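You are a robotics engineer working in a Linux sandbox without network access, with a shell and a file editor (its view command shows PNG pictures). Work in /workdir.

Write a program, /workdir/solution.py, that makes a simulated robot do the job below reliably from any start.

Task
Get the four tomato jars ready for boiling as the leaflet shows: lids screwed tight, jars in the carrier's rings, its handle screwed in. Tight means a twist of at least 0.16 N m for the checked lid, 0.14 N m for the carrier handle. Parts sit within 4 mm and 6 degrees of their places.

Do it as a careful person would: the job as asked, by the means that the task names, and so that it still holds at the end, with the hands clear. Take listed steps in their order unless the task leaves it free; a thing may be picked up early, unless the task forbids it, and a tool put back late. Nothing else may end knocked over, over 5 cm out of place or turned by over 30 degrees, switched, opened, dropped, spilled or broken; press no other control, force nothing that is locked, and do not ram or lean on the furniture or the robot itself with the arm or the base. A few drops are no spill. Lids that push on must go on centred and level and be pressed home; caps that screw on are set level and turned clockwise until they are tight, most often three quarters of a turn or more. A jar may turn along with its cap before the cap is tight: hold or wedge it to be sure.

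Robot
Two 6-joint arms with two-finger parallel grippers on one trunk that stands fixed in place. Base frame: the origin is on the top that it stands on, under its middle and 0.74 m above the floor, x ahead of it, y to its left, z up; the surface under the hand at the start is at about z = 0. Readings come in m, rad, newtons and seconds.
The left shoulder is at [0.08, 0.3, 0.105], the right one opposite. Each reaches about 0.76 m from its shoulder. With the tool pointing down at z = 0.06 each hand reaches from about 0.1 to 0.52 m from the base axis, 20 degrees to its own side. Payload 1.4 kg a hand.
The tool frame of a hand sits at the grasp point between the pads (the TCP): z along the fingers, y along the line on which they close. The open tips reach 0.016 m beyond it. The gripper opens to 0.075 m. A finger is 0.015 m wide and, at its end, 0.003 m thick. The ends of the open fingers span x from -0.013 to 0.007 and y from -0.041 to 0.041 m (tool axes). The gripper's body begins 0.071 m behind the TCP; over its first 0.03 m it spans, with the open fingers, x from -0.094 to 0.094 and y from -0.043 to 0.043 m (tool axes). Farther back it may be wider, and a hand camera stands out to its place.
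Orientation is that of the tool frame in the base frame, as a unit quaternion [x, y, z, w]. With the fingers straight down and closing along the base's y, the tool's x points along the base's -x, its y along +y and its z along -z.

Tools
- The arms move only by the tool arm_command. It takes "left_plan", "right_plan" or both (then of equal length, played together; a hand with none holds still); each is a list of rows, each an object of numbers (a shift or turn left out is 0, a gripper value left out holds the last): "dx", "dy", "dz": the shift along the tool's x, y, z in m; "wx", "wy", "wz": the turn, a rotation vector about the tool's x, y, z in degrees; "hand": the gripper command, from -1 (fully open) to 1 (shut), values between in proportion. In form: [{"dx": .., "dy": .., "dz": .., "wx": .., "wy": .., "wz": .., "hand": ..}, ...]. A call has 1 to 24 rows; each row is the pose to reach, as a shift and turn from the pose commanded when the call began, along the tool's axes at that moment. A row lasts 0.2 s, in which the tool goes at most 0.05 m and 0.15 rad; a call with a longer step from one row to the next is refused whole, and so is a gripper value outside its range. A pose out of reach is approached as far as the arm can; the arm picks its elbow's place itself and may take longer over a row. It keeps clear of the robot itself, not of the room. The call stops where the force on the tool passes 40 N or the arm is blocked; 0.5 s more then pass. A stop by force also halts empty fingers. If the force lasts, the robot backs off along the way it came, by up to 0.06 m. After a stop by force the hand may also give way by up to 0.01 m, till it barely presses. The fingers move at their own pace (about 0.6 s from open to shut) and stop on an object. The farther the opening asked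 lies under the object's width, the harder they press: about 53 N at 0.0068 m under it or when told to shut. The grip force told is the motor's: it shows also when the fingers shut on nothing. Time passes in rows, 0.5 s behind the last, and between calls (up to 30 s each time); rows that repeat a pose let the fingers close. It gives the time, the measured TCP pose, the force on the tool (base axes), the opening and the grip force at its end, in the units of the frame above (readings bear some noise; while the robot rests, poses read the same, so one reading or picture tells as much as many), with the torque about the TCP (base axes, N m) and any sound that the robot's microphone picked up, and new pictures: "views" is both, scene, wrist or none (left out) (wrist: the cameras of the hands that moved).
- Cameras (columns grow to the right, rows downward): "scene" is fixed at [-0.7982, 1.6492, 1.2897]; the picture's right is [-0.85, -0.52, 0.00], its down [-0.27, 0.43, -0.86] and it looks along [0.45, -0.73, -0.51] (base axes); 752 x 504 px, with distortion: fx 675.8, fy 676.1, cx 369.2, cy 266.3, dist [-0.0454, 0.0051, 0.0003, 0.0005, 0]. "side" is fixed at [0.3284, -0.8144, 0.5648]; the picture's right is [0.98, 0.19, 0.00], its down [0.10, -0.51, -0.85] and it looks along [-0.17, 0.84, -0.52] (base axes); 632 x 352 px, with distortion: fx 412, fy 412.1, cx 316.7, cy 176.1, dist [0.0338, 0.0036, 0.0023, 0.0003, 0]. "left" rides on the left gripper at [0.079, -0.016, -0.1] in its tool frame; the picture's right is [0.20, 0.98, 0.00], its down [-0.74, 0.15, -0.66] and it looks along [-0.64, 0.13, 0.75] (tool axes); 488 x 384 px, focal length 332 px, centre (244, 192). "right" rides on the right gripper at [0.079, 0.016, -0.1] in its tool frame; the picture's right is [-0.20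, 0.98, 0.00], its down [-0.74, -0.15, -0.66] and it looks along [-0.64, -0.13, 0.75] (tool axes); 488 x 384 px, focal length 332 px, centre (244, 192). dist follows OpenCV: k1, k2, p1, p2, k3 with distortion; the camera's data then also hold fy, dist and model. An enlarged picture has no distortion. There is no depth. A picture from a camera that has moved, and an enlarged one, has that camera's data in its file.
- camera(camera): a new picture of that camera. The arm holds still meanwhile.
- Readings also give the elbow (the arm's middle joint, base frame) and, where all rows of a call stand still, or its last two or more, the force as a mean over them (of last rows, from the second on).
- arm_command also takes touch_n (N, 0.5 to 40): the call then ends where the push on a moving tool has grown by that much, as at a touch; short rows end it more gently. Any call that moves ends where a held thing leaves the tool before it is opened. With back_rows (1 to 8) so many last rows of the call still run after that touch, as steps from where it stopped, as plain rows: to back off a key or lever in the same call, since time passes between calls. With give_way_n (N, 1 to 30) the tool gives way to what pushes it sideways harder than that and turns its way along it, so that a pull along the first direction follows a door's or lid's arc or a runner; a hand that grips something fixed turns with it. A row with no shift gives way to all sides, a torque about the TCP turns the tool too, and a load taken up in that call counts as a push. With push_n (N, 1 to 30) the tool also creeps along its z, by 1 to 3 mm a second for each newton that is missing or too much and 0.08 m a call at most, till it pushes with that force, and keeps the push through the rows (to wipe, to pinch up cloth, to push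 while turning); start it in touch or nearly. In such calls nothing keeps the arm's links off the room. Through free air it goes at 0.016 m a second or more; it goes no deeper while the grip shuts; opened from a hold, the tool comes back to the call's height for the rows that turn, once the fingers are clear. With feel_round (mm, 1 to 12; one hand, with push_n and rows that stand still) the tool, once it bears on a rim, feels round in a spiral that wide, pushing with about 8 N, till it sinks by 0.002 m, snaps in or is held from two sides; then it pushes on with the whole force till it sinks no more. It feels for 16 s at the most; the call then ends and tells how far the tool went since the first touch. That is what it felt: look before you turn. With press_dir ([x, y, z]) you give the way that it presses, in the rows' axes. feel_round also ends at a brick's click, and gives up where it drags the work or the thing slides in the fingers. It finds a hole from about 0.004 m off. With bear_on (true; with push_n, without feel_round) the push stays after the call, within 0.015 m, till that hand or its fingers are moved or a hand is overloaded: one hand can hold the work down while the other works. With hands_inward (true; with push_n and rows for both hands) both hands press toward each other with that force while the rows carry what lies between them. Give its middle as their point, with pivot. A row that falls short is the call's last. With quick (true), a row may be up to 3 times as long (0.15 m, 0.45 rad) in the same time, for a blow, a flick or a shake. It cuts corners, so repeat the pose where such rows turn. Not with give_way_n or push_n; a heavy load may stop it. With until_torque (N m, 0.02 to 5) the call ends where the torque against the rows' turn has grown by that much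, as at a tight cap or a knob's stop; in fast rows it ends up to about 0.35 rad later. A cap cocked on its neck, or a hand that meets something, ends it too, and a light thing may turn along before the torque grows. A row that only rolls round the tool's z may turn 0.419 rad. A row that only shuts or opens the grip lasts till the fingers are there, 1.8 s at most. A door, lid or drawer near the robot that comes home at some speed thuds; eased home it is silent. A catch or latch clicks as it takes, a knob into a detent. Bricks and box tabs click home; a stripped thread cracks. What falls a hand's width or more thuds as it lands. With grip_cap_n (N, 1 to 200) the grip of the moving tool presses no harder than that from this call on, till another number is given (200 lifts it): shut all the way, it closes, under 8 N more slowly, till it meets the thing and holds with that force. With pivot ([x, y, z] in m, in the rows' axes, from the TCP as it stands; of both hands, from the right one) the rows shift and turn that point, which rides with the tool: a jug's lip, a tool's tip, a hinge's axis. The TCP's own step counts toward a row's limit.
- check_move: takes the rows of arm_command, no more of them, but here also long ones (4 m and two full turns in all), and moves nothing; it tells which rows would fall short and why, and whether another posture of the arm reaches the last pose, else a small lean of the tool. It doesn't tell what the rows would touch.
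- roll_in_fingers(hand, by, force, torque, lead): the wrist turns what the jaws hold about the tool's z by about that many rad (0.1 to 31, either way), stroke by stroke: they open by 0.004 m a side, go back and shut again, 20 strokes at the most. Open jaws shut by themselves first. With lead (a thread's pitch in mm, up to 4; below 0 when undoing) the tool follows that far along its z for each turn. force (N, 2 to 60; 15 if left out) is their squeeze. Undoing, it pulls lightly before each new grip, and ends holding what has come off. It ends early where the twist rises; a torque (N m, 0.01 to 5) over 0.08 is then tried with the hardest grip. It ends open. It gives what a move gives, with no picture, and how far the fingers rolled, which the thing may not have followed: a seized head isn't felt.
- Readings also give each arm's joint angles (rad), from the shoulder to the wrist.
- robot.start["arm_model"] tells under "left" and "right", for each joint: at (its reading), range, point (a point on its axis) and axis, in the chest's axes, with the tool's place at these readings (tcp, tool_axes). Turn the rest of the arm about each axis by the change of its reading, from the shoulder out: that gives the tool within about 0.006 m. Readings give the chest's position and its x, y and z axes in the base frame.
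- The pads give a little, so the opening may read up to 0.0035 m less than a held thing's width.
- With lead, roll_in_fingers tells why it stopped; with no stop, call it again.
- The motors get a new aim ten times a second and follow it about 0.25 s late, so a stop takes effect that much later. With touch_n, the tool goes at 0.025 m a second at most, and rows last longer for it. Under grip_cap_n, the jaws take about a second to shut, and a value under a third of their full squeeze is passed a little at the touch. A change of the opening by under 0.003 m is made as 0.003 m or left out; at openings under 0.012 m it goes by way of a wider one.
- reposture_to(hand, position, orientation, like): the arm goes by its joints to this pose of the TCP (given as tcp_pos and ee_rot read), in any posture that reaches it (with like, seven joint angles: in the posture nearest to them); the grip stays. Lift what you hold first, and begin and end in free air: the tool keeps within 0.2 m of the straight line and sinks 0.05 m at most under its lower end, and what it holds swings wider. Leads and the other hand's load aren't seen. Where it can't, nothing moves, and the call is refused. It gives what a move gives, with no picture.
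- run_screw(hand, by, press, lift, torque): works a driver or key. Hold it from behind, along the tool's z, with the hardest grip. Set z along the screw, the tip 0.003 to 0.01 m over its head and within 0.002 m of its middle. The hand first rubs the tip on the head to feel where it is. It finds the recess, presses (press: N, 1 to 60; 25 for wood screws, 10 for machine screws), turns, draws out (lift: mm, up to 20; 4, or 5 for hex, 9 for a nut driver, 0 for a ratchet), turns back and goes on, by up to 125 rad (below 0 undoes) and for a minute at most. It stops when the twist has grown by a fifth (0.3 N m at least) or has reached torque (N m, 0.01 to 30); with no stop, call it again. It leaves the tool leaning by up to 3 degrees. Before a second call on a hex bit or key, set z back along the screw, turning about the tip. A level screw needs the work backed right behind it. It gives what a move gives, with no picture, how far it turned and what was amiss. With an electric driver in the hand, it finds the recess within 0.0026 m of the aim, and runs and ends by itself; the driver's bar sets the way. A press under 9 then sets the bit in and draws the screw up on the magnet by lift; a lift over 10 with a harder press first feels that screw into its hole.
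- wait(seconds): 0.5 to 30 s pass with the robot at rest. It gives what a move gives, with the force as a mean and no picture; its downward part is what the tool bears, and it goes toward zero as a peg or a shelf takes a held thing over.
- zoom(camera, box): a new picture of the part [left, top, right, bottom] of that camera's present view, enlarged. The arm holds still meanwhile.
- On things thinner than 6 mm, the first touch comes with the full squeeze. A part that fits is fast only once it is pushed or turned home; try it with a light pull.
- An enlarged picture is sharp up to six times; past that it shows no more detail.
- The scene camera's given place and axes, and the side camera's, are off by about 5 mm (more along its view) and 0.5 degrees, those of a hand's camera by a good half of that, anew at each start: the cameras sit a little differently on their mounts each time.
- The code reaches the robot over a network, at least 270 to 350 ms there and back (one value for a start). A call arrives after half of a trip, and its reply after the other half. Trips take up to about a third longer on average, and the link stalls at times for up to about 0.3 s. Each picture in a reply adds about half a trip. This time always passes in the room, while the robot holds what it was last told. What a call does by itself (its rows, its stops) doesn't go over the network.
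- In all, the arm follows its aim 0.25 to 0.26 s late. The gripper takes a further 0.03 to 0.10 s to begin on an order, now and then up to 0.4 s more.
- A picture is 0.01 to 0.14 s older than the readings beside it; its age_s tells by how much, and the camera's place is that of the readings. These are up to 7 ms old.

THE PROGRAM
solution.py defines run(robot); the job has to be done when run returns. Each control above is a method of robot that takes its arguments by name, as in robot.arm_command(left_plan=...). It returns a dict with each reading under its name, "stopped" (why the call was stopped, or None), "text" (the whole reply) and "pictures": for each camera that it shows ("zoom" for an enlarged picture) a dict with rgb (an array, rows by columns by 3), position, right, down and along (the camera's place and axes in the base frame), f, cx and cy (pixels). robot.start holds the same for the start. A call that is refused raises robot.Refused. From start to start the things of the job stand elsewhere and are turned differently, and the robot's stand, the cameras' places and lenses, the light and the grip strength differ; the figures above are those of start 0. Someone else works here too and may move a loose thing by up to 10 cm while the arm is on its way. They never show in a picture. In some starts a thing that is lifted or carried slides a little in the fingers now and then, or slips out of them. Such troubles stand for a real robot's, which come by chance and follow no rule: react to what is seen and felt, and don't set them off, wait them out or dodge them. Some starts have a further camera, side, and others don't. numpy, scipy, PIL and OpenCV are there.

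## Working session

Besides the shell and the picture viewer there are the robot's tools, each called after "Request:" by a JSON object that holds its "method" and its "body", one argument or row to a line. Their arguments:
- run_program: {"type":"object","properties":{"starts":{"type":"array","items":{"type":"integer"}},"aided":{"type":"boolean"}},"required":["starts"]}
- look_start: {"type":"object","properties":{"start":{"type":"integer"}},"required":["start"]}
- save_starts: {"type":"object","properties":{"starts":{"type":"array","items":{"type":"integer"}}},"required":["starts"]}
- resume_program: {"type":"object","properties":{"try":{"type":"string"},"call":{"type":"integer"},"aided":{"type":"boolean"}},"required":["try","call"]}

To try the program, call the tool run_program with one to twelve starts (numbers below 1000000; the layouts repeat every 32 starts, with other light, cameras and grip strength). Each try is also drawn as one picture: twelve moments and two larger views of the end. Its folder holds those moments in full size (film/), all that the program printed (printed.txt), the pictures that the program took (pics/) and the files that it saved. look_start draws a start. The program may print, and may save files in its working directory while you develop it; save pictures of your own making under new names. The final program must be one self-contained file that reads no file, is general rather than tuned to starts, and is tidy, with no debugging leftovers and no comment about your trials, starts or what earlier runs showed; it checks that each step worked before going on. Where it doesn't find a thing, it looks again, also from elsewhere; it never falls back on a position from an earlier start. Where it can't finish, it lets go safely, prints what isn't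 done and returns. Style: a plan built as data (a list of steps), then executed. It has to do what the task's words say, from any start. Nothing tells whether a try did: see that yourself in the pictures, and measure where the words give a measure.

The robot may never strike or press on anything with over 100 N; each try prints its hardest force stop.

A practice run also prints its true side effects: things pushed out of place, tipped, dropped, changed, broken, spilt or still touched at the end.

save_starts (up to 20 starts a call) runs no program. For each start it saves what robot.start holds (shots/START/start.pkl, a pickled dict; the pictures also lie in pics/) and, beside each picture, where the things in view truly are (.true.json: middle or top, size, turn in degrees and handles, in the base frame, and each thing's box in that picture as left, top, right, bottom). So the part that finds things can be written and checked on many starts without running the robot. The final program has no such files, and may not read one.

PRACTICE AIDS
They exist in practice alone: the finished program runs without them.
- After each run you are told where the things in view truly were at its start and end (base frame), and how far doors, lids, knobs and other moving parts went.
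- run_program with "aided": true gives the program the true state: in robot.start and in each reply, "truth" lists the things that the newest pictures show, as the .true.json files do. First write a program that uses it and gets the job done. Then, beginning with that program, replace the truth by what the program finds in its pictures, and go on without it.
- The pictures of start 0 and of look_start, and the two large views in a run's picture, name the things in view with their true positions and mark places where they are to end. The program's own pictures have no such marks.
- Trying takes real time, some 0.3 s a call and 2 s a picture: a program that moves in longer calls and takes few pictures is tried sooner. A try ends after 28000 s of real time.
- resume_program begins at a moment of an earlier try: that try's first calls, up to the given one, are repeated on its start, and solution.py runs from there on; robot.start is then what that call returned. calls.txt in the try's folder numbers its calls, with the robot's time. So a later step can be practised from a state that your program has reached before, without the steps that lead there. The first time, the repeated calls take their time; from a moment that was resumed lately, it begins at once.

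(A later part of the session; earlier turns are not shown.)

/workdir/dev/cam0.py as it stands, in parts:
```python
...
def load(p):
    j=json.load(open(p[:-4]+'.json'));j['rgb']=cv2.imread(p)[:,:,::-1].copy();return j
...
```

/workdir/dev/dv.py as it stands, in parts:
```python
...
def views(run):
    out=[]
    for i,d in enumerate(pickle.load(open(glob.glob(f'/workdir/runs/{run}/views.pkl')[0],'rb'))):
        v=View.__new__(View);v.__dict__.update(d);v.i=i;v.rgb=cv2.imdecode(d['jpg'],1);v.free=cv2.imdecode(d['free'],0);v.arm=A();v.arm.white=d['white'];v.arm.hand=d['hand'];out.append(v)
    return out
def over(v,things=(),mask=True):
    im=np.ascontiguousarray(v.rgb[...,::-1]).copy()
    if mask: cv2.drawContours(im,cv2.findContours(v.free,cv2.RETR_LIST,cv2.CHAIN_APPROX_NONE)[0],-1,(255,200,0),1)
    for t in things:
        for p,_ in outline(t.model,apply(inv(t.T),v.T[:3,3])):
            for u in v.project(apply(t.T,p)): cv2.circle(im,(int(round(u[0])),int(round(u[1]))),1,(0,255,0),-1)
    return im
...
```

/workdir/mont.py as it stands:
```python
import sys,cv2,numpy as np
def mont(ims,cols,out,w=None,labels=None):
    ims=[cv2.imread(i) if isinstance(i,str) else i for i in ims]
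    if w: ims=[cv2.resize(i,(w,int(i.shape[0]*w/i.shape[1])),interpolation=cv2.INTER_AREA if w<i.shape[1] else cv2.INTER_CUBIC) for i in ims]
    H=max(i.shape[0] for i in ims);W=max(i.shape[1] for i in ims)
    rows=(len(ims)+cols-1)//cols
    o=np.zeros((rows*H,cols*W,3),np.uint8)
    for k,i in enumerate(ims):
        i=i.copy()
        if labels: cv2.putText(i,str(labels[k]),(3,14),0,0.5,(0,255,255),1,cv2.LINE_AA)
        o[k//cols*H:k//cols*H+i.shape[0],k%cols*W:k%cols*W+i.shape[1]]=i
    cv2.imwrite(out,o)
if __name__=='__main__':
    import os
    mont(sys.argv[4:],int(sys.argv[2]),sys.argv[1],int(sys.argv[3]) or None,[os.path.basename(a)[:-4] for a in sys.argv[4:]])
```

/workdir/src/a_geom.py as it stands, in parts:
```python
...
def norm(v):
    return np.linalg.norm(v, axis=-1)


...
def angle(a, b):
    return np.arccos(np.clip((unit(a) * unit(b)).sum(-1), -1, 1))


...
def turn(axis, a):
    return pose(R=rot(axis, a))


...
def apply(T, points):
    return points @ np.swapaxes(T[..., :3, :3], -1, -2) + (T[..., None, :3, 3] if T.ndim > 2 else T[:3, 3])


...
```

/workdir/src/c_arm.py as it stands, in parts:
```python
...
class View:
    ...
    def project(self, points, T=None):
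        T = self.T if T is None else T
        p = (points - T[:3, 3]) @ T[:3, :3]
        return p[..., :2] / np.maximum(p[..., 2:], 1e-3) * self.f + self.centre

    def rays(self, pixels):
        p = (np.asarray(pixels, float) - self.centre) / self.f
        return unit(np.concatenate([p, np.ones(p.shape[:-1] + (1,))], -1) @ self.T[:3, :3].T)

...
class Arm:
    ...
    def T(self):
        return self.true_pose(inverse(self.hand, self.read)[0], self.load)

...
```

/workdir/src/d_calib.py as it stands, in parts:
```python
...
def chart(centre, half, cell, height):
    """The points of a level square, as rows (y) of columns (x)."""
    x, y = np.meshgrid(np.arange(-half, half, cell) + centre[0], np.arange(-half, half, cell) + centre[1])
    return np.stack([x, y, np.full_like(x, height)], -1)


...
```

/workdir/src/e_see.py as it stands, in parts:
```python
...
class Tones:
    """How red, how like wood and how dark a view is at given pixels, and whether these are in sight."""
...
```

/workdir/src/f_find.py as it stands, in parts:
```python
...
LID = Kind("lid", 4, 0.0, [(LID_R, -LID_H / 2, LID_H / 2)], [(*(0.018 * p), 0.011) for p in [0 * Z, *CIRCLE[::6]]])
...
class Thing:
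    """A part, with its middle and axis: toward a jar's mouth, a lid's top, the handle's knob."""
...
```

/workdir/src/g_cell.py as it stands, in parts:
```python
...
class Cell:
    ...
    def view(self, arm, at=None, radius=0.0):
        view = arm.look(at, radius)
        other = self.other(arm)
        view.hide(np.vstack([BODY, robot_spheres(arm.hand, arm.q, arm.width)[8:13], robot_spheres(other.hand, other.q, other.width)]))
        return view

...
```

```bash
cd /workdir/dev && cat > r1.py <<'E'
import pickle,sys,glob,numpy as np
np.set_printoptions(precision=1,suppress=True,linewidth=250,sign=' ')
for d in sys.argv[1:]:
    print(d)
    for r in pickle.load(open(f'/workdir/runs/{d.replace("_","_start")}/R.pkl','rb')):
        l,j=r['tl'];lh,jh=r['th'];c=lambda x:np.array(x['centre'])*1e3
        print(r['no'],'v%d'%r['var'],'k%d'%r['k'],'hov',r['hov']*1e3,'off',r['off']*1e3,'true h',(c(lh)-c(jh))[:2].astype(int),'z%d t%d'%(c(lh)[2],lh['tilt']),'land',(c(l)-c(j))[:2].round().astype(int),'z%d t%d j%d'%(c(l)[2],l['tilt'],j['tilt']),'bel-true',(r['landed'][:3,3]*1e3-c(l)),'lean %.0f'%np.degrees(np.linalg.norm(r['landed'][:2,2])),'edge %.1f'%(r['edge']*1e3))
E
python3 r1.py 035_1 035_22
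```

```text
035_1
2 v2 k0 hov [-0.6  0.3  6.9] off [-0.3  0.8  5. ] true h [ 1 -3] z99 t1 land [ 1 -2] z97 t1 j0 bel-true [ 1.8  0.3 -1.1] lean 1 edge 5.4
2 v2 k1 hov [ 0.1  0.3  7.8] off [ 0.7  1.   4.8] true h [ 2 -5] z99 t1 land [ 2 -4] z97 t1 j0 bel-true [ 2.4  0.5 -1. ] lean 1 edge 5.5
2 v2 k2 hov [-0.   0.2  9.8] off [ 0.2  0.8  5.3] true h [ 0 -4] z102 t1 land [ 0 -4] z97 t1 j0 bel-true [ 1.7  0.8 -0.6] lean 1 edge 5.7
2 v2 k3 hov [ 0.1 -0.2  7.5] off [ 0.1  0.2  4.9] true h [ 4 -1] z99 t1 land [ 4  0] z97 t1 j0 bel-true [ 1.5 -0.5 -1.2] lean 0 edge 4.8
2 v2 k4 hov [-0.1  0.4  7.3] off [-0.1  0.5  5.5] true h [ 1 -6] z99 t1 land [ 1 -6] z97 t1 j0 bel-true [ 1.8  0.1 -0.5] lean 1 edge 5.8
2 v2 k5 hov [-0.3  0.4  8.7] off [-0.3 -0.   5.4] true h [-2 -1] z100 t1 land [-2 -1] z97 t1 j0 bel-true [ 1.9  0.5 -0.6] lean 1 edge 5.7
2 v2 k6 hov [-1.1  0.9  6.3] off [-0.4  0.7  4.3] true h [ 0  2] z97 t1 land [ 1  2] z96 t2 j0 bel-true [ 1.6 -0.  -0.6] lean 1 edge 4.8
2 v2 k7 hov [ 0.6 -0.5  7.7] off [ 0.8  0.2  5.5] true h [-1 -5] z99 t1 land [-1 -4] z97 t1 j0 bel-true [ 1.7 -0.4  1.7] lean 1 edge 8.2
3 v3 k0 hov [-0.3 -0.1  8.7] off [ 0.1 -0.2 -4. ] true h [ 0  2] z101 t0 land [ 0 -1] z91 t0 j0 bel-true [ 3.1  0.3 -4.3] lean 1 edge -4.1
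4 v1 k0 hov [-0.2  0.1  6.4] off [ 0.6  0.5  3.2] true h [ 9 -6] z99 t20 land [ 9 -6] z96 t28 j24 bel-true [ 4.3 -1.6 -2.4] lean 26 edge 13.9
4 v1 k1 hov [-0.   0.6  6.5] off [ 2.2 -1.1 -1.7] true h [ 1  1] z98 t2 land [ 0  0] z91 t0 j0 bel-true [ 2.1  0.7  2.8] lean 9 edge 6.8
5 v2 k0 hov [ 0.4 -0.4  8.6] off [ 1.   0.3  5.4] true h [ 2  0] z100 t1 land [ 3  0] z97 t1 j0 bel-true [ 1.8  0.6 -0.7] lean 0 edge 5.5
5 v2 k1 hov [ 0.5  0.   8.9] off [ 0.2  0.1  3.6] true h [ 1  0] z100 t1 land [ 1  0] z95 t1 j0 bel-true [ 1.8 -0.7 -0.4] lean 0 edge 3.6
5 v2 k2 hov [-0.3  0.2  6.5] off [-0.3  0.2  5.4] true h [ 0  2] z98 t1 land [ 1  2] z97 t1 j0 bel-true [ 1.5  0.3 -0.8] lean 0 edge 5.5
5 v2 k3 hov [ 0.2  0.3  8.1] off [ 0.7  0.2  5. ] true h [ 3 -2] z99 t1 land [ 4 -2] z97 t1 j0 bel-true [ 1.7 -0.  -0.9] lean 0 edge 5.2
5 v2 k4 hov [-0.3  0.1  6.8] off [-0.3  0.6  5.4] true h [ 3  4] z98 t1 land [ 3  4] z97 t1 j0 bel-true [ 1.8  0.2 -0.6] lean 1 edge 5.6
5 v2 k5 hov [-0.1  0.1  8. ] off [ 0.2  0.4  5.1] true h [ 5  1] z99 t1 land [ 6  1] z97 t1 j0 bel-true [ 1.8  0.1 -0.9] lean 0 edge 5.2
5 v2 k6 hov [ 0.1 -0.4  7.4] off [ 0.5  0.2  5.1] true h [ 2 -3] z99 t1 land [ 2 -3] z97 t1 j0 bel-true [ 1.4 -0.  -0.7] lean 0 edge 5.5
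5 v2 k7 hov [ 0.4 -0.1  9.2] off [ 1.4 -0.3  5.1] true h [-1  1] z101 t1 land [-1  0] z97 t1 j0 bel-true [ 2.3  0.3 -0.8] lean 0 edge 5.3
6 v3 k0 hov [ 0.3 -0.3  9.5] off [ 0.1  0.2 -1.1] true h [ 0 -1] z101 t1 land [-1  0] z91 t1 j1 bel-true [ 1.7  0.7 -0.9] lean 1 edge -0.4
035_22
23 v2 k0 hov [-0.1 -0.3  9.6] off [ 0.5 -0.   3.7] true h [ 1 -1] z104 t4 land [ 1  0] z99 t4 j0 bel-true [ 1.8 -0.3 -4.6] lean 0 edge 3.5
23 v2 k1 hov [ 0.2 -0.5  8.7] off [ 0.6  0.2  0.2] true h [-1 -1] z104 t5 land [-1  0] z96 t4 j0 bel-true [ 1.4 -0.1 -4.8] lean 0 edge 0.3
23 v2 k2 hov [ 0.5 -0.2  6.2] off [ 0.5  0.1  3.6] true h [ 1 -3] z101 t5 land [ 1 -3] z99 t5 j0 bel-true [ 1.6  0.3 -4. ] lean 0 edge 4.2
23 v2 k3 hov [ 0.5 -0.3  8.1] off [ 0.6  0.1  3.6] true h [ 2  2] z103 t4 land [ 2  3] z99 t4 j0 bel-true [ 0.8 -0.2 -4.9] lean 2 edge 3.8
23 v2 k4 hov [ 0.1 -0.5  8.5] off [ 0.3 -0.3  3.7] true h [ 6  0] z104 t5 land [ 6  0] z99 t5 j0 bel-true [ 0.   0.9 -3.9] lean 0 edge 4.1
23 v2 k5 hov [-0.2 -0.3  7.5] off [-0.  -0.4  4.1] true h [ 4 -2] z102 t5 land [ 5 -2] z99 t5 j0 bel-true [ 0.4 -0.2 -3.8] lean 0 edge 4.3
23 v2 k6 hov [ 1.  -1.4  6.8] off [ 0.8 -1.4  2.3] true h [-1 -4] z102 t5 land [-1 -4] z98 t3 j0 bel-true [ 1.4 -0.3 -4. ] lean 2 edge 3.9
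23 v2 k7 hov [ 0.3  1.   9.2] off [-0.3  0.   0.8] true h [-1  3] z104 t5 land [-1  2] z96 t5 j0 bel-true [ 0.3  0.6 -4.9] lean 2 edge 0.9
24 v3 k0 hov [ 0.2  0.3  8.5] off [ 2.3 -1.  -6.2] true h [ 1  0] z103 t4 land [ 0  0] z91 t0 j0 bel-true [ 0.8  0.2 -5.8] lean 5 edge -3.6
25 v1 k0 hov [-0.1  0.3  8.5] off [-0.7  3.   2.7] true h [-5 -1] z102 t1 land [-5  2] z97 t0 j0 bel-true [-0.   0.1 -3.2] lean 7 edge 5.9
25 v1 k1 hov [-0.6 -0.1  8.6] off [-1.1  2.9  2.9] true h [-6 -2] z102 t7 land [-5  1] z97 t1 j0 bel-true [-0.3  0.8 -1.3] lean 5 edge 6.8
25 v1 k2 hov [ 0.3  0.1  9.9] off [-1.2  2.3  5.5] true h [-6 -1] z101 t6 land [-5  0] z98 t3 j0 bel-true [-0.4  1.2 -0.6] lean 0 edge 6.5
25 v1 k3 hov [-0.4 -0.1  7.5] off [-1.4  2.2  6.5] true h [-5 -2] z98 t3 land [-5 -1] z98 t3 j0 bel-true [-0.4  1.9 -0.4] lean 1 edge 6.9
25 v1 k4 hov [ 0.3  0.2  9.3] off [ 0.   3.7  6.3] true h [-5 -2] z100 t3 land [-4  1] z98 t3 j0 bel-true [-0.1  1.4 -0.5] lean 1 edge 6.9
25 v1 k5 hov [ 0.2 -0.2  7.2] off [-0.   3.   6.4] true h [-5 -2] z98 t3 land [-5  2] z98 t3 j0 bel-true [ 0.8 -0.3 -0.5] lean 1 edge 7.0
25 v1 k6 hov [-0.3 -0.4  8.8] off [-1.2  1.7  6.3] true h [-6 -2] z100 t3 land [-6  0] z98 t3 j0 bel-true [ 0.5  0.4 -0.5] lean 2 edge 7.1
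25 v1 k7 hov [ 0.4  0.2  9.3] off [-0.7  2.9  6. ] true h [-5 -2] z101 t2 land [-5  1] z98 t2 j0 bel-true [ 0.2  0.1 -1. ] lean 1 edge 6.3
26 v2 k0 hov [ 0.2  0.2  8.7] off [-0.1  0.   2.9] true h [ 2  1] z105 t5 land [ 2  1] z99 t5 j0 bel-true [-0.   0.6 -5.1] lean 1 edge 3.2
26 v2 k1 hov [-0.1  0.5  8.3] off [-0.   0.4  3.3] true h [ 4  1] z104 t5 land [ 4  1] z99 t5 j0 bel-true [ 0.7  0.  -4.4] lean 1 edge 4.0
26 v2 k2 hov [-0.2 -0.1  7. ] off [ 0.2 -0.3  2.6] true h [ 4  3] z102 t6 land [ 4  3] z99 t4 j0 bel-true [-0.1  0.7 -4.8] lean 2 edge 4.2
26 v2 k3 hov [-0.1 -0.2  8.3] off [ 0.2 -0.6  4.2] true h [ 2 -3] z103 t6 land [ 2 -3] z100 t6 j0 bel-true [ 0.3  1.  -4.5] lean 1 edge 5.0
26 v2 k4 hov [ 0.5  0.1  8.1] off [ 1.3 -0.3  3.4] true h [ 0  4] z103 t7 land [ 1  4] z98 t4 j0 bel-true [ 1.3 -0.3 -2.1] lean 3 edge 6.1
26 v2 k5 hov [ 0.1  0.8  7.9] off [ 0.6  1.3 -0.9] true h [-1  0] z101 t6 land [ 0  1] z93 t7 j0 bel-true [ 0.3  0.5 -2.4] lean 1 edge -0.2
26 v2 k6 hov [ 0.2  0.5  7.3] off [ 1.5 -0.3  5.6] true h [-1  4] z100 t7 land [-1  3] z99 t7 j0 bel-true [ 1.6  0.7 -2.7] lean 0 edge 5.5
26 v2 k7 hov [-0.1 -0.5  8.1] off [ 1.1  1.1 -0.9] true h [-3 -2] z102 t7 land [-1  0] z93 t7 j0 bel-true [ 1.9 -0.2 -2.6] lean 1 edge -0.2
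```

```bash
cd /workdir/dev && cat > r2.py <<'E'
import pickle,sys,glob,numpy as np
np.set_printoptions(precision=1,suppress=True,linewidth=250,sign=' ')
N=np.linalg.norm;c=lambda x:np.array(x['centre'])*1e3
R=[dict(r,d=f.split('/')[-2]) for f in sorted(glob.glob(f'/workdir/runs/{sys.argv[1]}_*/R.pkl')) for r in pickle.load(open(f,'rb'))]
R=[r for r in R if c(r['tl'][0])[2]>80 and abs(c(r['tl'][1])[2]-50)<2 and abs(c(r['th'][1])[2]-50)<1.5]
for r in R:
    r['seat']=c(r['tl'][0])[2]<92.5 and r['tl'][0]['tilt']-r['tl'][1]['tilt']<4;r['oh']=N((c(r['th'][0])-c(r['th'][1]))[:2])
if __name__=='__main__':
  for v in sorted({r['var'] for r in R}):
    S=[r for r in R if r['var']==v];print('var',v,len(S),'dt %.1f'%np.mean([r['dt'] for r in S]),'hov',np.std([r['hov'] for r in S],0)*1e3,'drift (missed)',np.std([r['off']-r['hov'] for r in S if not r['seat']],0)*1e3,'cocked',sum(r['tl'][0]['tilt']-r['th'][0]['tilt']>3 for r in S))
    print('   ',' '.join('%g-%g: %d/%d'%(a,b,sum(r['seat'] for r in S if a<=r['oh']<b),sum(a<=r['oh']<b for r in S)) for a,b in((0,1.2),(1.2,1.9),(1.9,2.5),(2.5,3.3),(3.3,4.3),(4.3,20))))
  for d in sorted({r['d'] for r in R}):
    S=[r for r in R if r['d']==d];E=np.array([r['landed'][:3,3]*1e3-c(r['tl'][0]) for r in S])
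    print(d,len(S),E.mean(0),E.std(0),'true tilt at hover',np.percentile([r['th'][0]['tilt'] for r in S],[50,90]),'h seat',np.array(sorted(r['off'][2]*1e3 for r in S if r['seat'])))
E
python3 r2.py 035; python3 r1.py 035_3 035_5 035_8 035_11 035_15 035_17 035_18 035_23 035_24 035_26 | grep " v3 " | cut -c1-150
```

```text
var 0 34 dt 12.0 hov [ 0.5  0.5  0.4] drift (missed) [ 1.8  1.1  1.1] cocked 1
    0-1.2: 1/1 1.2-1.9: 1/2 1.9-2.5: 3/5 2.5-3.3: 0/0 3.3-4.3: 0/3 4.3-20: 0/23
var 1 52 dt 9.4 hov [ 0.3  0.3  1. ] drift (missed) [ 0.7  2.2  2. ] cocked 0
    0-1.2: 5/6 1.2-1.9: 5/6 1.9-2.5: 1/6 2.5-3.3: 1/7 3.3-4.3: 0/8 4.3-20: 0/19
var 2 168 dt 9.2 hov [ 0.3  0.3  1. ] drift (missed) [ 0.5  0.5  1.5] cocked 0
    0-1.2: 1/12 1.2-1.9: 1/10 1.9-2.5: 0/27 2.5-3.3: 0/27 3.3-4.3: 0/41 4.3-20: 0/51
var 3 40 dt 10.6 hov [ 0.3  0.4  0.9] drift (missed) [ 1.   1.9  2.4] cocked 3
    0-1.2: 7/7 1.2-1.9: 4/4 1.9-2.5: 4/10 2.5-3.3: 2/8 3.3-4.3: 0/6 4.3-20: 0/5
035_start1 19 [ 1.9  0.2 -0.6] [ 0.4  0.4  1.3] true tilt at hover [ 1.  1.] h seat [-4.  -1.7 -1.1]
035_start11 22 [ 1.  -1.5 -2.4] [ 1.2  0.7  0.9] true tilt at hover [ 1.  1.] h seat [-3.  -2.6]
035_start15 29 [ 0.6 -0.5 -1.6] [ 0.5  0.4  1.1] true tilt at hover [ 1.  6.] h seat [-1.6 -1.6 -0.9]
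035_start17 24 [ 1.8 -0.5 -1.7] [ 0.5  0.7  0.3] true tilt at hover [ 1.  1.] h seat [-2.2 -1.7 -1.4 -0.3]
035_start18 30 [-0.  -0.9 -2.9] [ 0.5  1.5  0.4] true tilt at hover [ 1.  1.] h seat [-3.4 -3.3 -3.  -2.8 -2.5]
035_start22 25 [ 0.6  0.4 -3.1] [ 0.7  0.6  1.7] true tilt at hover [ 5.  7.] h seat [-6.2]
035_start23 22 [ 0.4  1.4 -2.2] [ 0.8  0.8  0.8] true tilt at hover [ 1.   3.7] h seat [-4.5 -3.  -2.2]
035_start24 17 [-1.1 -1.3 -2.9] [ 0.9  0.7  0.6] true tilt at hover [ 1.  2.] h seat [-2.9 -2.7]
035_start26 28 [ 1.6  1.  -1.5] [ 0.4  0.6  0.6] true tilt at hover [ 2.  3.] h seat [-3.2 -2.2 -1.7]
035_start3 25 [ 0.8 -0.3 -2.2] [ 0.6  0.6  0.4] true tilt at hover [ 1.  2.] h seat [-3.  -2.7 -2.1]
035_start5 29 [ 2.2 -1.  -2.5] [ 0.5  0.4  0.6] true tilt at hover [ 1.  2.] h seat [-5.2 -3.3 -2.8 -2.4]
035_start8 24 [ 0.5 -0.6 -2.2] [ 0.6  0.5  1.5] true tilt at hover [ 1.  3.] h seat [-3.4 -1.6 -0.3]
6 v3 k0 hov [ 0.4  0.1  9.4] off [-0.8 -0.4 -3. ] true h [ 0  0] z102 t1 land [ 0  0] z91 t0 j0 bel-true [-0.1  0.6 -3.1] lean 1 edge -2.6
6 v3 k0 hov [-0.  -0.4  9.5] off [ 1.1  2.2 -2.4] true h [-1 -1] z102 t2 land [ 0  1] z91 t1 j1 bel-true [ 1.8 -0.9 -2.5] lean 1 edge -2.1
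10 v3 k0 hov [ 0.5 -0.2  9.5] off [-0.4 -1.2 -5.2] true h [ 1  1] z103 t2 land [ 0  0] z91 t0 j0 bel-true [ 1.6 -0.5 -5.3] lean 4 edge -3.6
10 v3 k0 hov [-0.   0.7  6.6] off [ 0.3 -1.  -1.6] true h [ 0  1] z98 t1 land [ 0  0] z91 t0 j0 bel-true [ 1.7 -0.  -1.7] lean 2 edge -1.0
13 v3 k0 hov [-0.3  0.4  6.6] off [-0.1  0.9  2.2] true h [ 2 -1] z100 t0 land [ 2  0] z97 t0 j0 bel-true [ 0.3 -1.5 -4. ] lean 1 edge 2.3
13 v3 k1 hov [-0.4 -0.3  7.4] off [ 0.5  1.   1.3] true h [ 3 -3] z101 t0 land [ 4 -3] z97 t0 j0 bel-true [-0.4 -0.2 -4.5] lean 0 edge 1.7
13 v3 k2 hov [ 0.1  0.5  7.6] off [ 0.9  1.8  1.8] true h [ 1 -2] z101 t0 land [ 1 -2] z97 t0 j0 bel-true [ 0.5 -0.1 -4.3] lean 0 edge 2.0
13 v3 k3 hov [-0.1  0.1  7.1] off [-0.1  1.3  1.9] true h [ 1 -4] z101 t1 land [ 1 -3] z97 t0 j0 bel-true [ 0.1 -0.4 -4. ] lean 0 edge 2.1
13 v3 k4 hov [ 0.3 -0.5  7.7] off [-0.2  1.1  2.1] true h [ 5  0] z101 t1 land [ 5  1] z97 t2 j0 bel-true [-0.2 -0.3 -4. ] lean 2 edge 2.9
13 v3 k5 hov [ 0.4 -0.3  9.6] off [ 1.6  0.6 -3.4] true h [ 1  2] z104 t1 land [ 1  0] z92 t2 j2 bel-true [ 0.5 -0.4 -3.8] lean 2 edge -1.7
13 v3 k0 hov [ 0.2  0.2  7.3] off [ 1.1  2.4 -3. ] true h [ 4  0] z101 t1 land [ 3  2] z94 t12 j0 bel-true [ 1.2 -0.5 -3.2] lean 12 edge 5.0
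13 v3 k1 hov [-0.   0.2  8.7] off [ 1.4  2.1 -0.7] true h [ 2  0] z101 t1 land [ 3  2] z94 t12 j0 bel-true [ 1.2 -1.  -1.4] lean 8 edge 5.2
13 v3 k2 hov [ 0.5 -0.1  9.6] off [ 1.7  1.9  3.5] true h [ 2  1] z100 t4 land [ 3  2] z95 t6 j0 bel-true [ 1.2 -0.5 -0.4] lean 0 edge 3.7
13 v3 k3 hov [ 0.5 -0.9  7.6] off [ 1.2  1.5  1.2] true h [ 2 -1] z98 t7 land [ 1  0] z92 t5 j1 bel-true [ 1.6 -0.5 -0.6] lean 0 edge 0.5
17 v3 k0 hov [ 0.1  0.3  6.9] off [ 0.6  1.1  3.9] true h [ 1 -2] z99 t0 land [ 1 -1] z97 t1 j0 bel-true [ 1.3 -0.4 -1.9] lean 0 edge 4.3
17 v3 k1 hov [-0.1  0.5  8.6] off [ 1.9  0.7  4.8] true h [ 0 -3] z100 t1 land [ 3 -3] z97 t0 j0 bel-true [ 0.4 -0.5 -0.8] lean 1 edge 5.8
17 v3 k2 hov [-0.2  0.4  8.3] off [ 2.3  0.9  3.9] true h [-1 -3] z100 t1 land [ 2 -2] z97 t0 j0 bel-true [ 0.7 -0.6 -2.1] lean 0 edge 3.9
17 v3 k3 hov [-0.1  0.4  8. ] off [ 0.1  0.7 -1.6] true h [-1 -2] z99 t0 land [ 0  0] z91 t0 j0 bel-true [ 1.  -0.4 -1.8] lean 0 edge -1.7
20 v3 k0 hov [-0.4  0.3  7.5] off [ 0.1 -2.7  5.5] true h [ 2 -3] z98 t1 land [ 3 -7] z97 t1 j0 bel-true [ 0.1 -0.  -0.4] lean 0 edge 5.7
20 v3 k1 hov [-0.5  0.2  9. ] off [-0.2 -3.1  5.9] true h [ 2 -4] z99 t1 land [ 2 -7] z97 t1 j0 bel-true [ 0.8 -0.9 -0. ] lean 1 edge 6.3
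20 v3 k2 hov [ 0.  -0.2  9.2] off [-0.4 -2.3  5.7] true h [ 3 -3] z100 t2 land [ 2 -6] z97 t1 j0 bel-true [ 0.5 -0.9 -0.4] lean 1 edge 6.0
20 v3 k3 hov [-0.1  0.   7.8] off [-1.  -2.3  5.3] true h [ 2 -2] z98 t2 land [ 2 -5] z96 t2 j0 bel-true [-0.1 -0.4  0.3] lean 1 edge 5.5
20 v3 k4 hov [-0.1  0.5  8.5] off [-0.8 -2.9  5.3] true h [ 3 -2] z99 t3 land [ 3 -5] z97 t2 j0 bel-true [ 0.6 -1.2 -0.7] lean 1 edge 5.9
20 v3 k5 hov [ 0.3 -0.3  9.2] off [-1.  -1.8  5.4] true h [ 4 -2] z100 t3 land [ 3 -5] z97 t2 j0 bel-true [ 0.4 -0.1 -0.5] lean 1 edge 6.0
20 v3 k6 hov [ 0.4 -0.3  9.6] off [-1.4 -2.8  4.8] true h [ 5 -2] z101 t3 land [ 3 -5] z97 t2 j0 bel-true [-0.  -0.6 -1.2] lean 1 edge 5.3
20 v3 k7 hov [ 0.4 -0.3  9. ] off [-1.1 -1.9  4.4] true h [ 4 -2] z100 t4 land [ 2 -4] z96 t3 j0 bel-true [ 1.3  0.4 -0.5] lean 1 edge 4.9
20 v3 k0 hov [-0.3  0.2  9.6] off [ 0.1  2.2  4.6] true h [ 0 -3] z102 t1 land [ 1  0] z97 t0 j2 bel-true [ 1.1 -2.3 -1.5] lean 1 edge 4.9
20 v3 k1 hov [ 0.2 -0.2  9.2] off [-1.   0.2 -2.2] true h [ 0 -3] z101 t1 land [ 0  0] z91 t1 j0 bel-true [ 2.  -1.  -2.4] lean 0 edge -2.3
20 v3 k0 hov [-0.2 -0.2  9. ] off [-0.  -0.6  2.6] true h [ 1 -3] z103 t1 land [ 1 -3] z97 t1 j0 bel-true [ 0.8  0.2 -3.1] lean 0 edge 3.1
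20 v3 k1 hov [ 0.4  0.3  8.9] off [-0.1 -1.  -3.3] true h [ 2  0] z102 t1 land [ 0 -1] z91 t1 j1 bel-true [ 0.6  0.7 -3.3] lean 0 edge -3.2
24 v3 k0 hov [ 0.1 -0.6  7.8] off [-0.3 -1.  -2.8] true h [ 0 -1] z101 t1 land [ 0  0] z91 t0 j0 bel-true [ 0.  -0.1 -2.7] lean 1 edge -2.1
24 v3 k0 hov [ 0.2  0.1  7.3] off [ 1.   0.5 -3. ] true h [-1  0] z99 t1 land [ 0  0] z91 t1 j0 bel-true [ 0.5  1.5 -3.3] lean 0 edge -3.2
27 v3 k0 hov [-0.3 -0.5  9. ] off [-1.4 -0.7 -4.5] true h [-1 -1] z102 t1 land [ 0  0] z91 t0 j0 bel-true [-0.2  1.3 -5.1] lean 4 edge -3.5
27 v3 k0 hov [ 0.5 -0.2  9.5] off [ 1.   0.3 -2.3] true h [ 2  2] z104 t0 land [ 2  2] z94 t9 j0 bel-true [-0.2 -0.4 -3.7] lean 8 edge 2.9
27 v3 k1 hov [-0.1  0.5  7.4] off [ 0.6  0.7 -2.9] true h [-1  1] z100 t1 land [ 0  1] z91 t0 j0 bel-true [-0.8 -1.4 -4. ] lean 0 edge -4.0
27 v3 k0 hov [ 0.  -0.2  9.6] off [-0.3  0.1 -1.7] true h [ 0  0] z102 t1 land [ 0  0] z91 t1 j1 bel-true [ 2.1  1.3 -2.1] lean 1 edge -1.8
31 v3 k0 hov [ 0.2 -0.2  8.7] off [-0.8 -1.2 -3.2] true h [ 3  0] z102 t3 land [ 0  0] z91 t0 j0 bel-true [ 1.4  0.4 -2.4] lean 2 edge -1.4
```

```bash
cd /workdir/dev && cat dv.py; python3 - <<'E'
import sys;sys.argv=['','035']
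from r2 import *
for r in R:
    if r['k']==0: print(r['d'][9:],r['no'],r['hand'][0],r['r'],'view',r['v'],(c(r['th'][0])-c(r['th'][1]))[:2],'jar bel-true',(r['place'][:3,3]*1e3-c(r['th'][1]))[:2],'lid bel-true',(r['bh'][:3,3]*1e3-c(r['th'][0])),'lean %.0f'%np.degrees(np.arcsin(r['tool'][2,0]))) if r['r']==0 else 0
E
```

```text
"""views of a dev run"""
import sys,pickle,glob,time;sys.path[:0]=['/workdir','/workdir/src','/workdir/dev']
from j_main import *
from mont import mont
np.set_printoptions(precision=2,suppress=True,linewidth=190)
class A: pass
def views(run):
    out=[]
    for i,d in enumerate(pickle.load(open(glob.glob(f'/workdir/runs/{run}/views.pkl')[0],'rb'))):
        v=View.__new__(View);v.__dict__.update(d);v.i=i;v.rgb=cv2.imdecode(d['jpg'],1);v.free=cv2.imdecode(d['free'],0);v.arm=A();v.arm.white=d['white'];v.arm.hand=d['hand'];out.append(v)
    return out
def over(v,things=(),mask=True):
    im=np.ascontiguousarray(v.rgb[...,::-1]).copy()
    if mask: cv2.drawContours(im,cv2.findContours(v.free,cv2.RETR_LIST,cv2.CHAIN_APPROX_NONE)[0],-1,(255,200,0),1)
    for t in things:
        for p,_ in outline(t.model,apply(inv(t.T),v.T[:3,3])):
            for u in v.project(apply(t.T,p)): cv2.circle(im,(int(round(u[0])),int(round(u[1]))),1,(0,255,0),-1)
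    return im
if __name__=='__main__':
    ims=[];lab=[]
    for a in sys.argv[2:]:
        r,ns=a.split(':');V=views(r.replace('_','_start'))
        for n in eval('np.r_[%s]'%ns.replace('-',':')): ims.append(over(V[n]));lab.append(f'{r} {n}')
    c=int(sys.argv[1]);mont(ims,c,'/workdir/v/a.png',min(488,1500//c),lab)
1 3 l 0.0 view 95 [ 0.  2.] jar bel-true [ 2.5  1.5] lid bel-true [ 2.2 -0.5 -1.3] lean -11
1 6 l 0.0 view 139 [ 0. -1.] jar bel-true [ 1.3 -0.8] lid bel-true [ 1.6 -0.1 -0.5] lean 0
11 12 l 0.0 view 92 [-1.  0.] jar bel-true [ 1.3 -1. ] lid bel-true [ 2.7 -1.1 -1.6] lean -10
11 15 l 0.0 view 140 [ 0.  1.] jar bel-true [ 0.3 -1.2] lid bel-true [ 0.3 -2.  -2. ] lean 2
15 18 l 0.0 view 109 [ 1.  0.] jar bel-true [ 0.7 -0.3] lid bel-true [-0.2 -0.8 -1.5] lean 14
17 18 r 0.0 view 60 [-2.  1.] jar bel-true [ 0.5 -0.1] lid bel-true [ 2.2 -1.  -0.7] lean 0
17 21 r 0.0 view 110 [-2. -1.] jar bel-true [ 1.  -1.3] lid bel-true [ 2.6 -1.1 -1. ] lean -1
18 21 l 0.0 view 97 [ 0.  0.] jar bel-true [-2.  -1.4] lid bel-true [-1.2 -2.4 -3.2] lean 3
18 24 l 0.0 view 140 [ 0. -1.] jar bel-true [ 0.3 -1. ] lid bel-true [ 0.5 -0.6 -2.2] lean 1
22 24 r 0.0 view 103 [ 1.  0.] jar bel-true [ 0.4  1.1] lid bel-true [-0.3  1.4 -3.5] lean 14
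23 24 r 0.0 view 58 [-1.  0.] jar bel-true [-1.   1.4] lid bel-true [ 0.2  1.5 -0.7] lean -10
23 27 l 0.0 view 101 [-1. -1.] jar bel-true [-1.1  0.7] lid bel-true [-0.3  1.1 -2. ] lean 3
24 27 l 0.0 view 105 [ 2.  2.] jar bel-true [-0.3  0.8] lid bel-true [-1.8 -1.4 -3.5] lean 1
26 27 l 0.0 view 55 [ 0.  0.] jar bel-true [ 1.3  1.1] lid bel-true [ 1.4  0.9 -1.3] lean -0
26 30 l 0.0 view 100 [ 0.  0.] jar bel-true [ 1.3  0.4] lid bel-true [ 1.   0.1 -1.8] lean 12
26 33 l 0.0 view 144 [-1.  0.] jar bel-true [ 0.6  0.5] lid bel-true [ 1.4  0.2 -1. ] lean -1
3 6 l 0.0 view 134 [ 0.  0.] jar bel-true [-0.4  1. ] lid bel-true [-0.   1.1 -1.6] lean 1
3 9 l 0.0 view 145 [-1.  0.] jar bel-true [ 0.5 -1.3] lid bel-true [ 1.9 -1.4 -1.9] lean -8
5 6 l 0.0 view 55 [-1. -1.] jar bel-true [ 0.6 -2.3] lid bel-true [ 1.6 -1.7 -1.5] lean 12
5 9 l 0.0 view 97 [ 0.  0.] jar bel-true [ 2.1 -0.4] lid bel-true [ 2.3 -0.2 -2. ] lean 2
5 12 l 0.0 view 138 [-2. -2.] jar bel-true [ 0.4 -2.2] lid bel-true [ 2.8 -0.7 -1.7] lean 0
8 9 l 0.0 view 57 [-1.  0.] jar bel-true [ 0.1 -0.4] lid bel-true [ 1.2 -0.9 -0.5] lean 11
8 12 l 0.0 view 104 [ 0.  1.] jar bel-true [ 0.5  0.7] lid bel-true [ 0.7  0.2 -2.3] lean 1
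```

```bash
cd /workdir/dev && cat > r3.py <<'E'
from dv import *
ims=[];lab=[]
for a in sys.argv[1:]:
    d,ns=a.split(':');V=views('035_start'+d);R=pickle.load(open(f'/workdir/runs/035_start{d}/R.pkl','rb'))
    for n in eval('np.r_[%s]'%ns):
        r=R[n];v=V[r['v']];ims.append(over(v,[Thing(LID,r['landed'])]));l,j=r['tl'];lab.append(f"{d}:{n} t{l['tilt']} z{l['centre'][2]} o{((np.array(l['centre'])-j['centre'])@r['tool'][:3,1]*1e3).round()}")
mont(ims,3,'/workdir/v/a.png',488,lab)
E
mkdir -p ../v; python3 r3.py 22:0,9,22 1:0 15:9 18:3; sed -n 141,224p ../src/f_find.py | grep -n "def refit" -A48
```

```text
65:def refit(thing, views, spread=None, within=0.012, trust_last=False):
66-    """Fit a thing to the views that could show it; returns those that do, and their share."""
67-    if spread is None:
68-        spread = [0.015, 0.006] + ([0.005, 0.005] if thing.kind is JAR and thing.upright else [0.25, 0.25])
69-    sight = [thing.in_sight(view) for view in views]
70-    views = [view for view, share in zip(views, sight) if share > 0.35]
71-    thing.T, counts = fit_outline(thing.model, thing.T, views, spread, within, trust_last)
72-    shares = counts[:, 0] / np.maximum(counts[:, 1], 1)
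73-    good = [(view, share) for view, share in zip(views, shares)
74-            if share > (0.5 if thing.upright and thing.kind is not HANDLE else 0.3) and thing.looks_right(view)]
75-    return [view for view, _ in good], sum(share for _, share in good) / (len(views) + 0.5)
76-
77-
78-def follow_up(thing, views, spread=None, within=0.006):
79-    """Move a thing to where the last of these views shows it; tells whether that one does."""
80-    guess = Thing(thing.kind, thing.T)
81-    shown = views[-1] in refit(guess, views, spread, within, True)[0]
82-    if shown:
83-        thing.T = guess.T
84-    return shown
```

View /workdir/v/a.png

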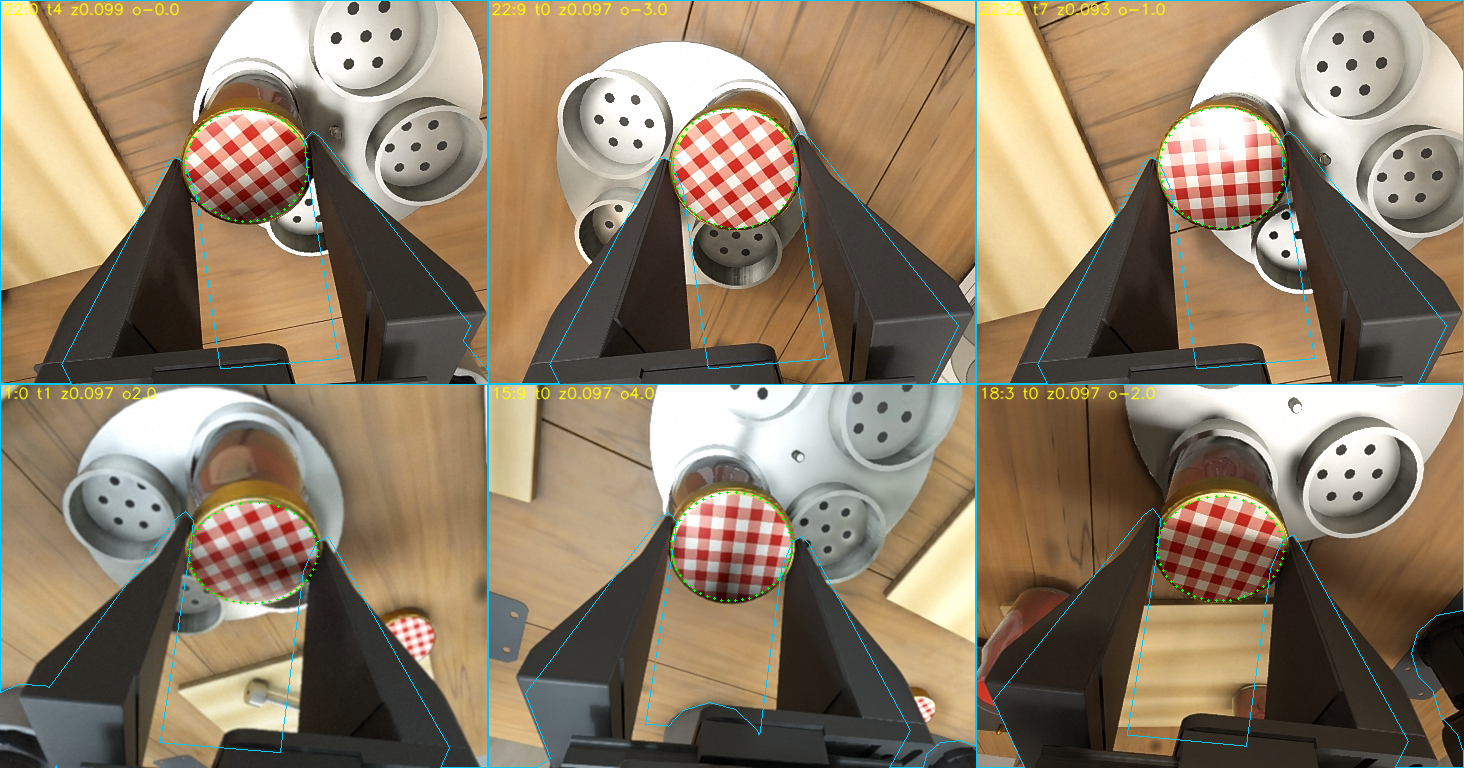

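```bash
cd /workdir/dev && grep -n "def sample" -A8 ../src/d_calib.py; cat > r4.py <<'E'
from dv import *
CHECK=0.0104
def fit(view,T):
    disc=chart((0,0),0.022,0.001,LID_H/2).reshape(-1,3);disc=disc[norm(disc[:,:2])<0.022]
    pixels=view.project(apply(T,disc));red=Tones(view,pixels[None]).pure_red[0];rays=view.rays(pixels)
    def misfit(x,full=False):
        plane=inv(T@turn(1,x[0])@turn(2,x[1]))
        eye,ways=apply(plane,view.T[:3,3]),rays@plane[:3,:3].T
        ph=(eye+ways*(LID_H/2-eye[2])/ways[:,2:])[:,:2]*x[2]*2*np.pi/CHECK
        W=np.c_[np.cos(ph),np.sin(ph),disc*50];k=np.linalg.lstsq(W,red)[0]
        return k if full else W@k-red
    h,s=min(((a,s) for a in rad(np.arange(0,90,4)) for s in(.8,.9,1,1.1,1.2)),key=lambda p:norm(misfit([0,*p])))
    f=min((least_squares(misfit,[a,h,s]) for a in(-.25,0,.25)),key=lambda f:f.cost);k=misfit(f.x,True)
    return f.x,np.arctan2(k[2:4],k[:2])/2/np.pi,f.fun.std()/red.std()
for d in sys.argv[1:]:
    V=views('035_start'+d);R=pickle.load(open(f'/workdir/runs/035_start{d}/R.pkl','rb'))
    for r in R[::3]:
        v=V[r['v']];T=r['landed'];t=time.time();x,ph,res=fit(v,T);l=r['tl'][0]
        print(d,'true',l['tilt'],'old %.1f new %.1f'%(np.degrees(angle(T[:3,2],Z)),np.degrees(angle((T@turn(1,x[0]))[:3,2],Z))),'period %.2f'%(CHECK/x[2]*1e3),'dz %.1f'%((T[2,3]-l['centre'][2])*1e3),'head %.0f'%np.degrees(x[1]),'phase',ph,'res %.2f'%res,'%.2fs'%(time.time()-t))
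E
python3 r4.py 22 1 15 18
```

```text
7:def sample(image, pixels, border=0):
8-    """The picture's values at a 2-d array of pixel positions."""
9-    pixels = np.clip(pixels, -9, 9999).astype(np.float32)
10-    return cv2.remap(image, pixels[..., 0], pixels[..., 1], cv2.INTER_LINEAR, borderValue=(border,) * 4)
11-
12-
13-def chart(centre, half, cell, height):
14-    """The points of a level square, as rows (y) of columns (x)."""
15-    x, y = np.meshgrid(np.arange(-half, half, cell) + centre[0], np.arange(-half, half, cell) + centre[1])
22 true 4 old 0.3 new 4.4 period 10.17 dz -4.6 head 28 phase [-0.17  0.17] res 0.34 0.07s
22 true 4 old 1.6 new 3.7 period 10.15 dz -4.9 head 28 phase [-0.21  0.19] res 0.33 0.06s
22 true 3 old 2.1 new 2.0 period 10.03 dz -4.0 head 28 phase [-0.15  0.15] res 0.40 0.08s
22 true 0 old 7.0 new 0.5 period 9.98 dz -3.2 head 26 phase [-0.21  0.23] res 0.35 0.06s
22 true 3 old 0.7 new 2.4 period 9.80 dz -0.4 head 25 phase [-0.16  0.23] res 0.41 0.08s
22 true 3 old 1.5 new 1.2 period 9.78 dz -0.5 head 25 phase [-0.17  0.24] res 0.42 0.08s
22 true 5 old 1.0 new 4.7 period 10.19 dz -4.4 head 85 phase [0.23 0.2 ] res 0.35 0.06s
22 true 4 old 2.8 new 4.2 period 10.04 dz -2.1 head 85 phase [0.24 0.19] res 0.47 0.07s
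22 true 7 old 0.8 new 7.5 period 10.04 dz -2.6 head 84 phase [0.25 0.2 ] res 0.48 0.07s
1 true 1 old 1.0 new 0.1 period 9.77 dz -1.1 head 38 phase [ 0.25 -0.23] res 0.36 0.08s
1 true 1 old 0.1 new 1.2 period 9.80 dz -1.2 head 38 phase [ 0.31 -0.25] res 0.40 0.08s
1 true 2 old 0.8 new 1.9 period 9.75 dz -0.6 head 38 phase [ 0.26 -0.22] res 0.38 0.09s
1 true 28 old 27.0 new 27.9 period 9.87 dz -2.4 head 16 phase [-0.49  0.38] res 0.47 0.23s
1 true 1 old 0.1 new 0.4 period 9.76 dz -0.4 head 16 phase [-0.29  0.26] res 0.24 0.08s
1 true 1 old 0.5 new 0.1 period 9.79 dz -0.6 head 16 phase [-0.26  0.28] res 0.24 0.08s
1 true 1 old 0.2 new 0.3 period 9.76 dz -0.8 head 16 phase [-0.25  0.28] res 0.24 0.09s
15 true 5 old 1.0 new 4.5 period 10.02 dz -3.4 head 5 phase [0.28 0.25] res 0.44 0.07s
15 true 6 old 0.5 new 5.6 period 10.02 dz -3.3 head 5 phase [0.28 0.26] res 0.46 0.07s
15 true 6 old 0.2 new 5.3 period 10.00 dz -3.1 head 5 phase [0.28 0.24] res 0.45 0.07s
15 true 0 old 1.3 new 0.4 period 9.80 dz -0.8 head 4 phase [ 0.31 -0.22] res 0.29 0.08s
15 true 0 old 1.3 new 0.2 period 9.80 dz -0.8 head 5 phase [ 0.27 -0.22] res 0.30 0.07s
15 true 0 old 0.4 new 0.2 period 9.86 dz -1.1 head 5 phase [ 0.25 -0.22] res 0.30 0.06s
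15 true 0 old 0.9 new 0.4 period 9.88 dz -1.6 head 5 phase [ 0.27 -0.24] res 0.31 0.06s
15 true 1 old 0.3 new 0.2 period 9.81 dz -0.4 head 7 phase [ 0.21 -0.32] res 0.49 0.08s
15 true 2 old 0.5 new 5.7 period 9.98 dz 0.3 head 8 phase [ 0.13 -0.28] res 0.64 0.10s
15 true 2 old 1.3 new 7.3 period 10.00 dz -1.2 head 8 phase [ 0.12 -0.3 ] res 0.70 0.10s
18 true 0 old 1.4 new 0.4 period 10.04 dz -3.3 head 83 phase [ 0.29 -0.27] res 0.32 0.06s
18 true 0 old 0.1 new 0.4 period 10.01 dz -2.7 head 83 phase [ 0.28 -0.25] res 0.32 0.06s
18 true 0 old 0.5 new 0.3 period 10.00 dz -2.3 head 83 phase [ 0.3  -0.29] res 0.32 0.07s
18 true 1 old 0.1 new 0.2 period 9.97 dz -3.3 head 15 phase [-0.23 -0.21] res 0.32 0.06s
18 true 1 old 0.6 new 0.3 period 10.07 dz -3.7 head 15 phase [-0.21 -0.25] res 0.31 0.06s
18 true 1 old 0.7 new 0.2 period 10.05 dz -3.3 head 15 phase [-0.22 -0.25] res 0.31 0.06s
18 true 1 old 0.1 new 0.4 period 10.02 dz -3.0 head 15 phase [-0.23 -0.25] res 0.31 0.06s
18 true 1 old 0.5 new 0.7 period 9.94 dz -2.5 head 60 phase [-0.21  0.24] res 0.32 0.06s
18 true 1 old 0.3 new 0.6 period 9.95 dz -2.4 head 60 phase [-0.24  0.23] res 0.34 0.06s
18 true 0 old 0.1 new 0.2 period 10.04 dz -3.2 head 60 phase [-0.22  0.21] res 0.33 0.07s
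```

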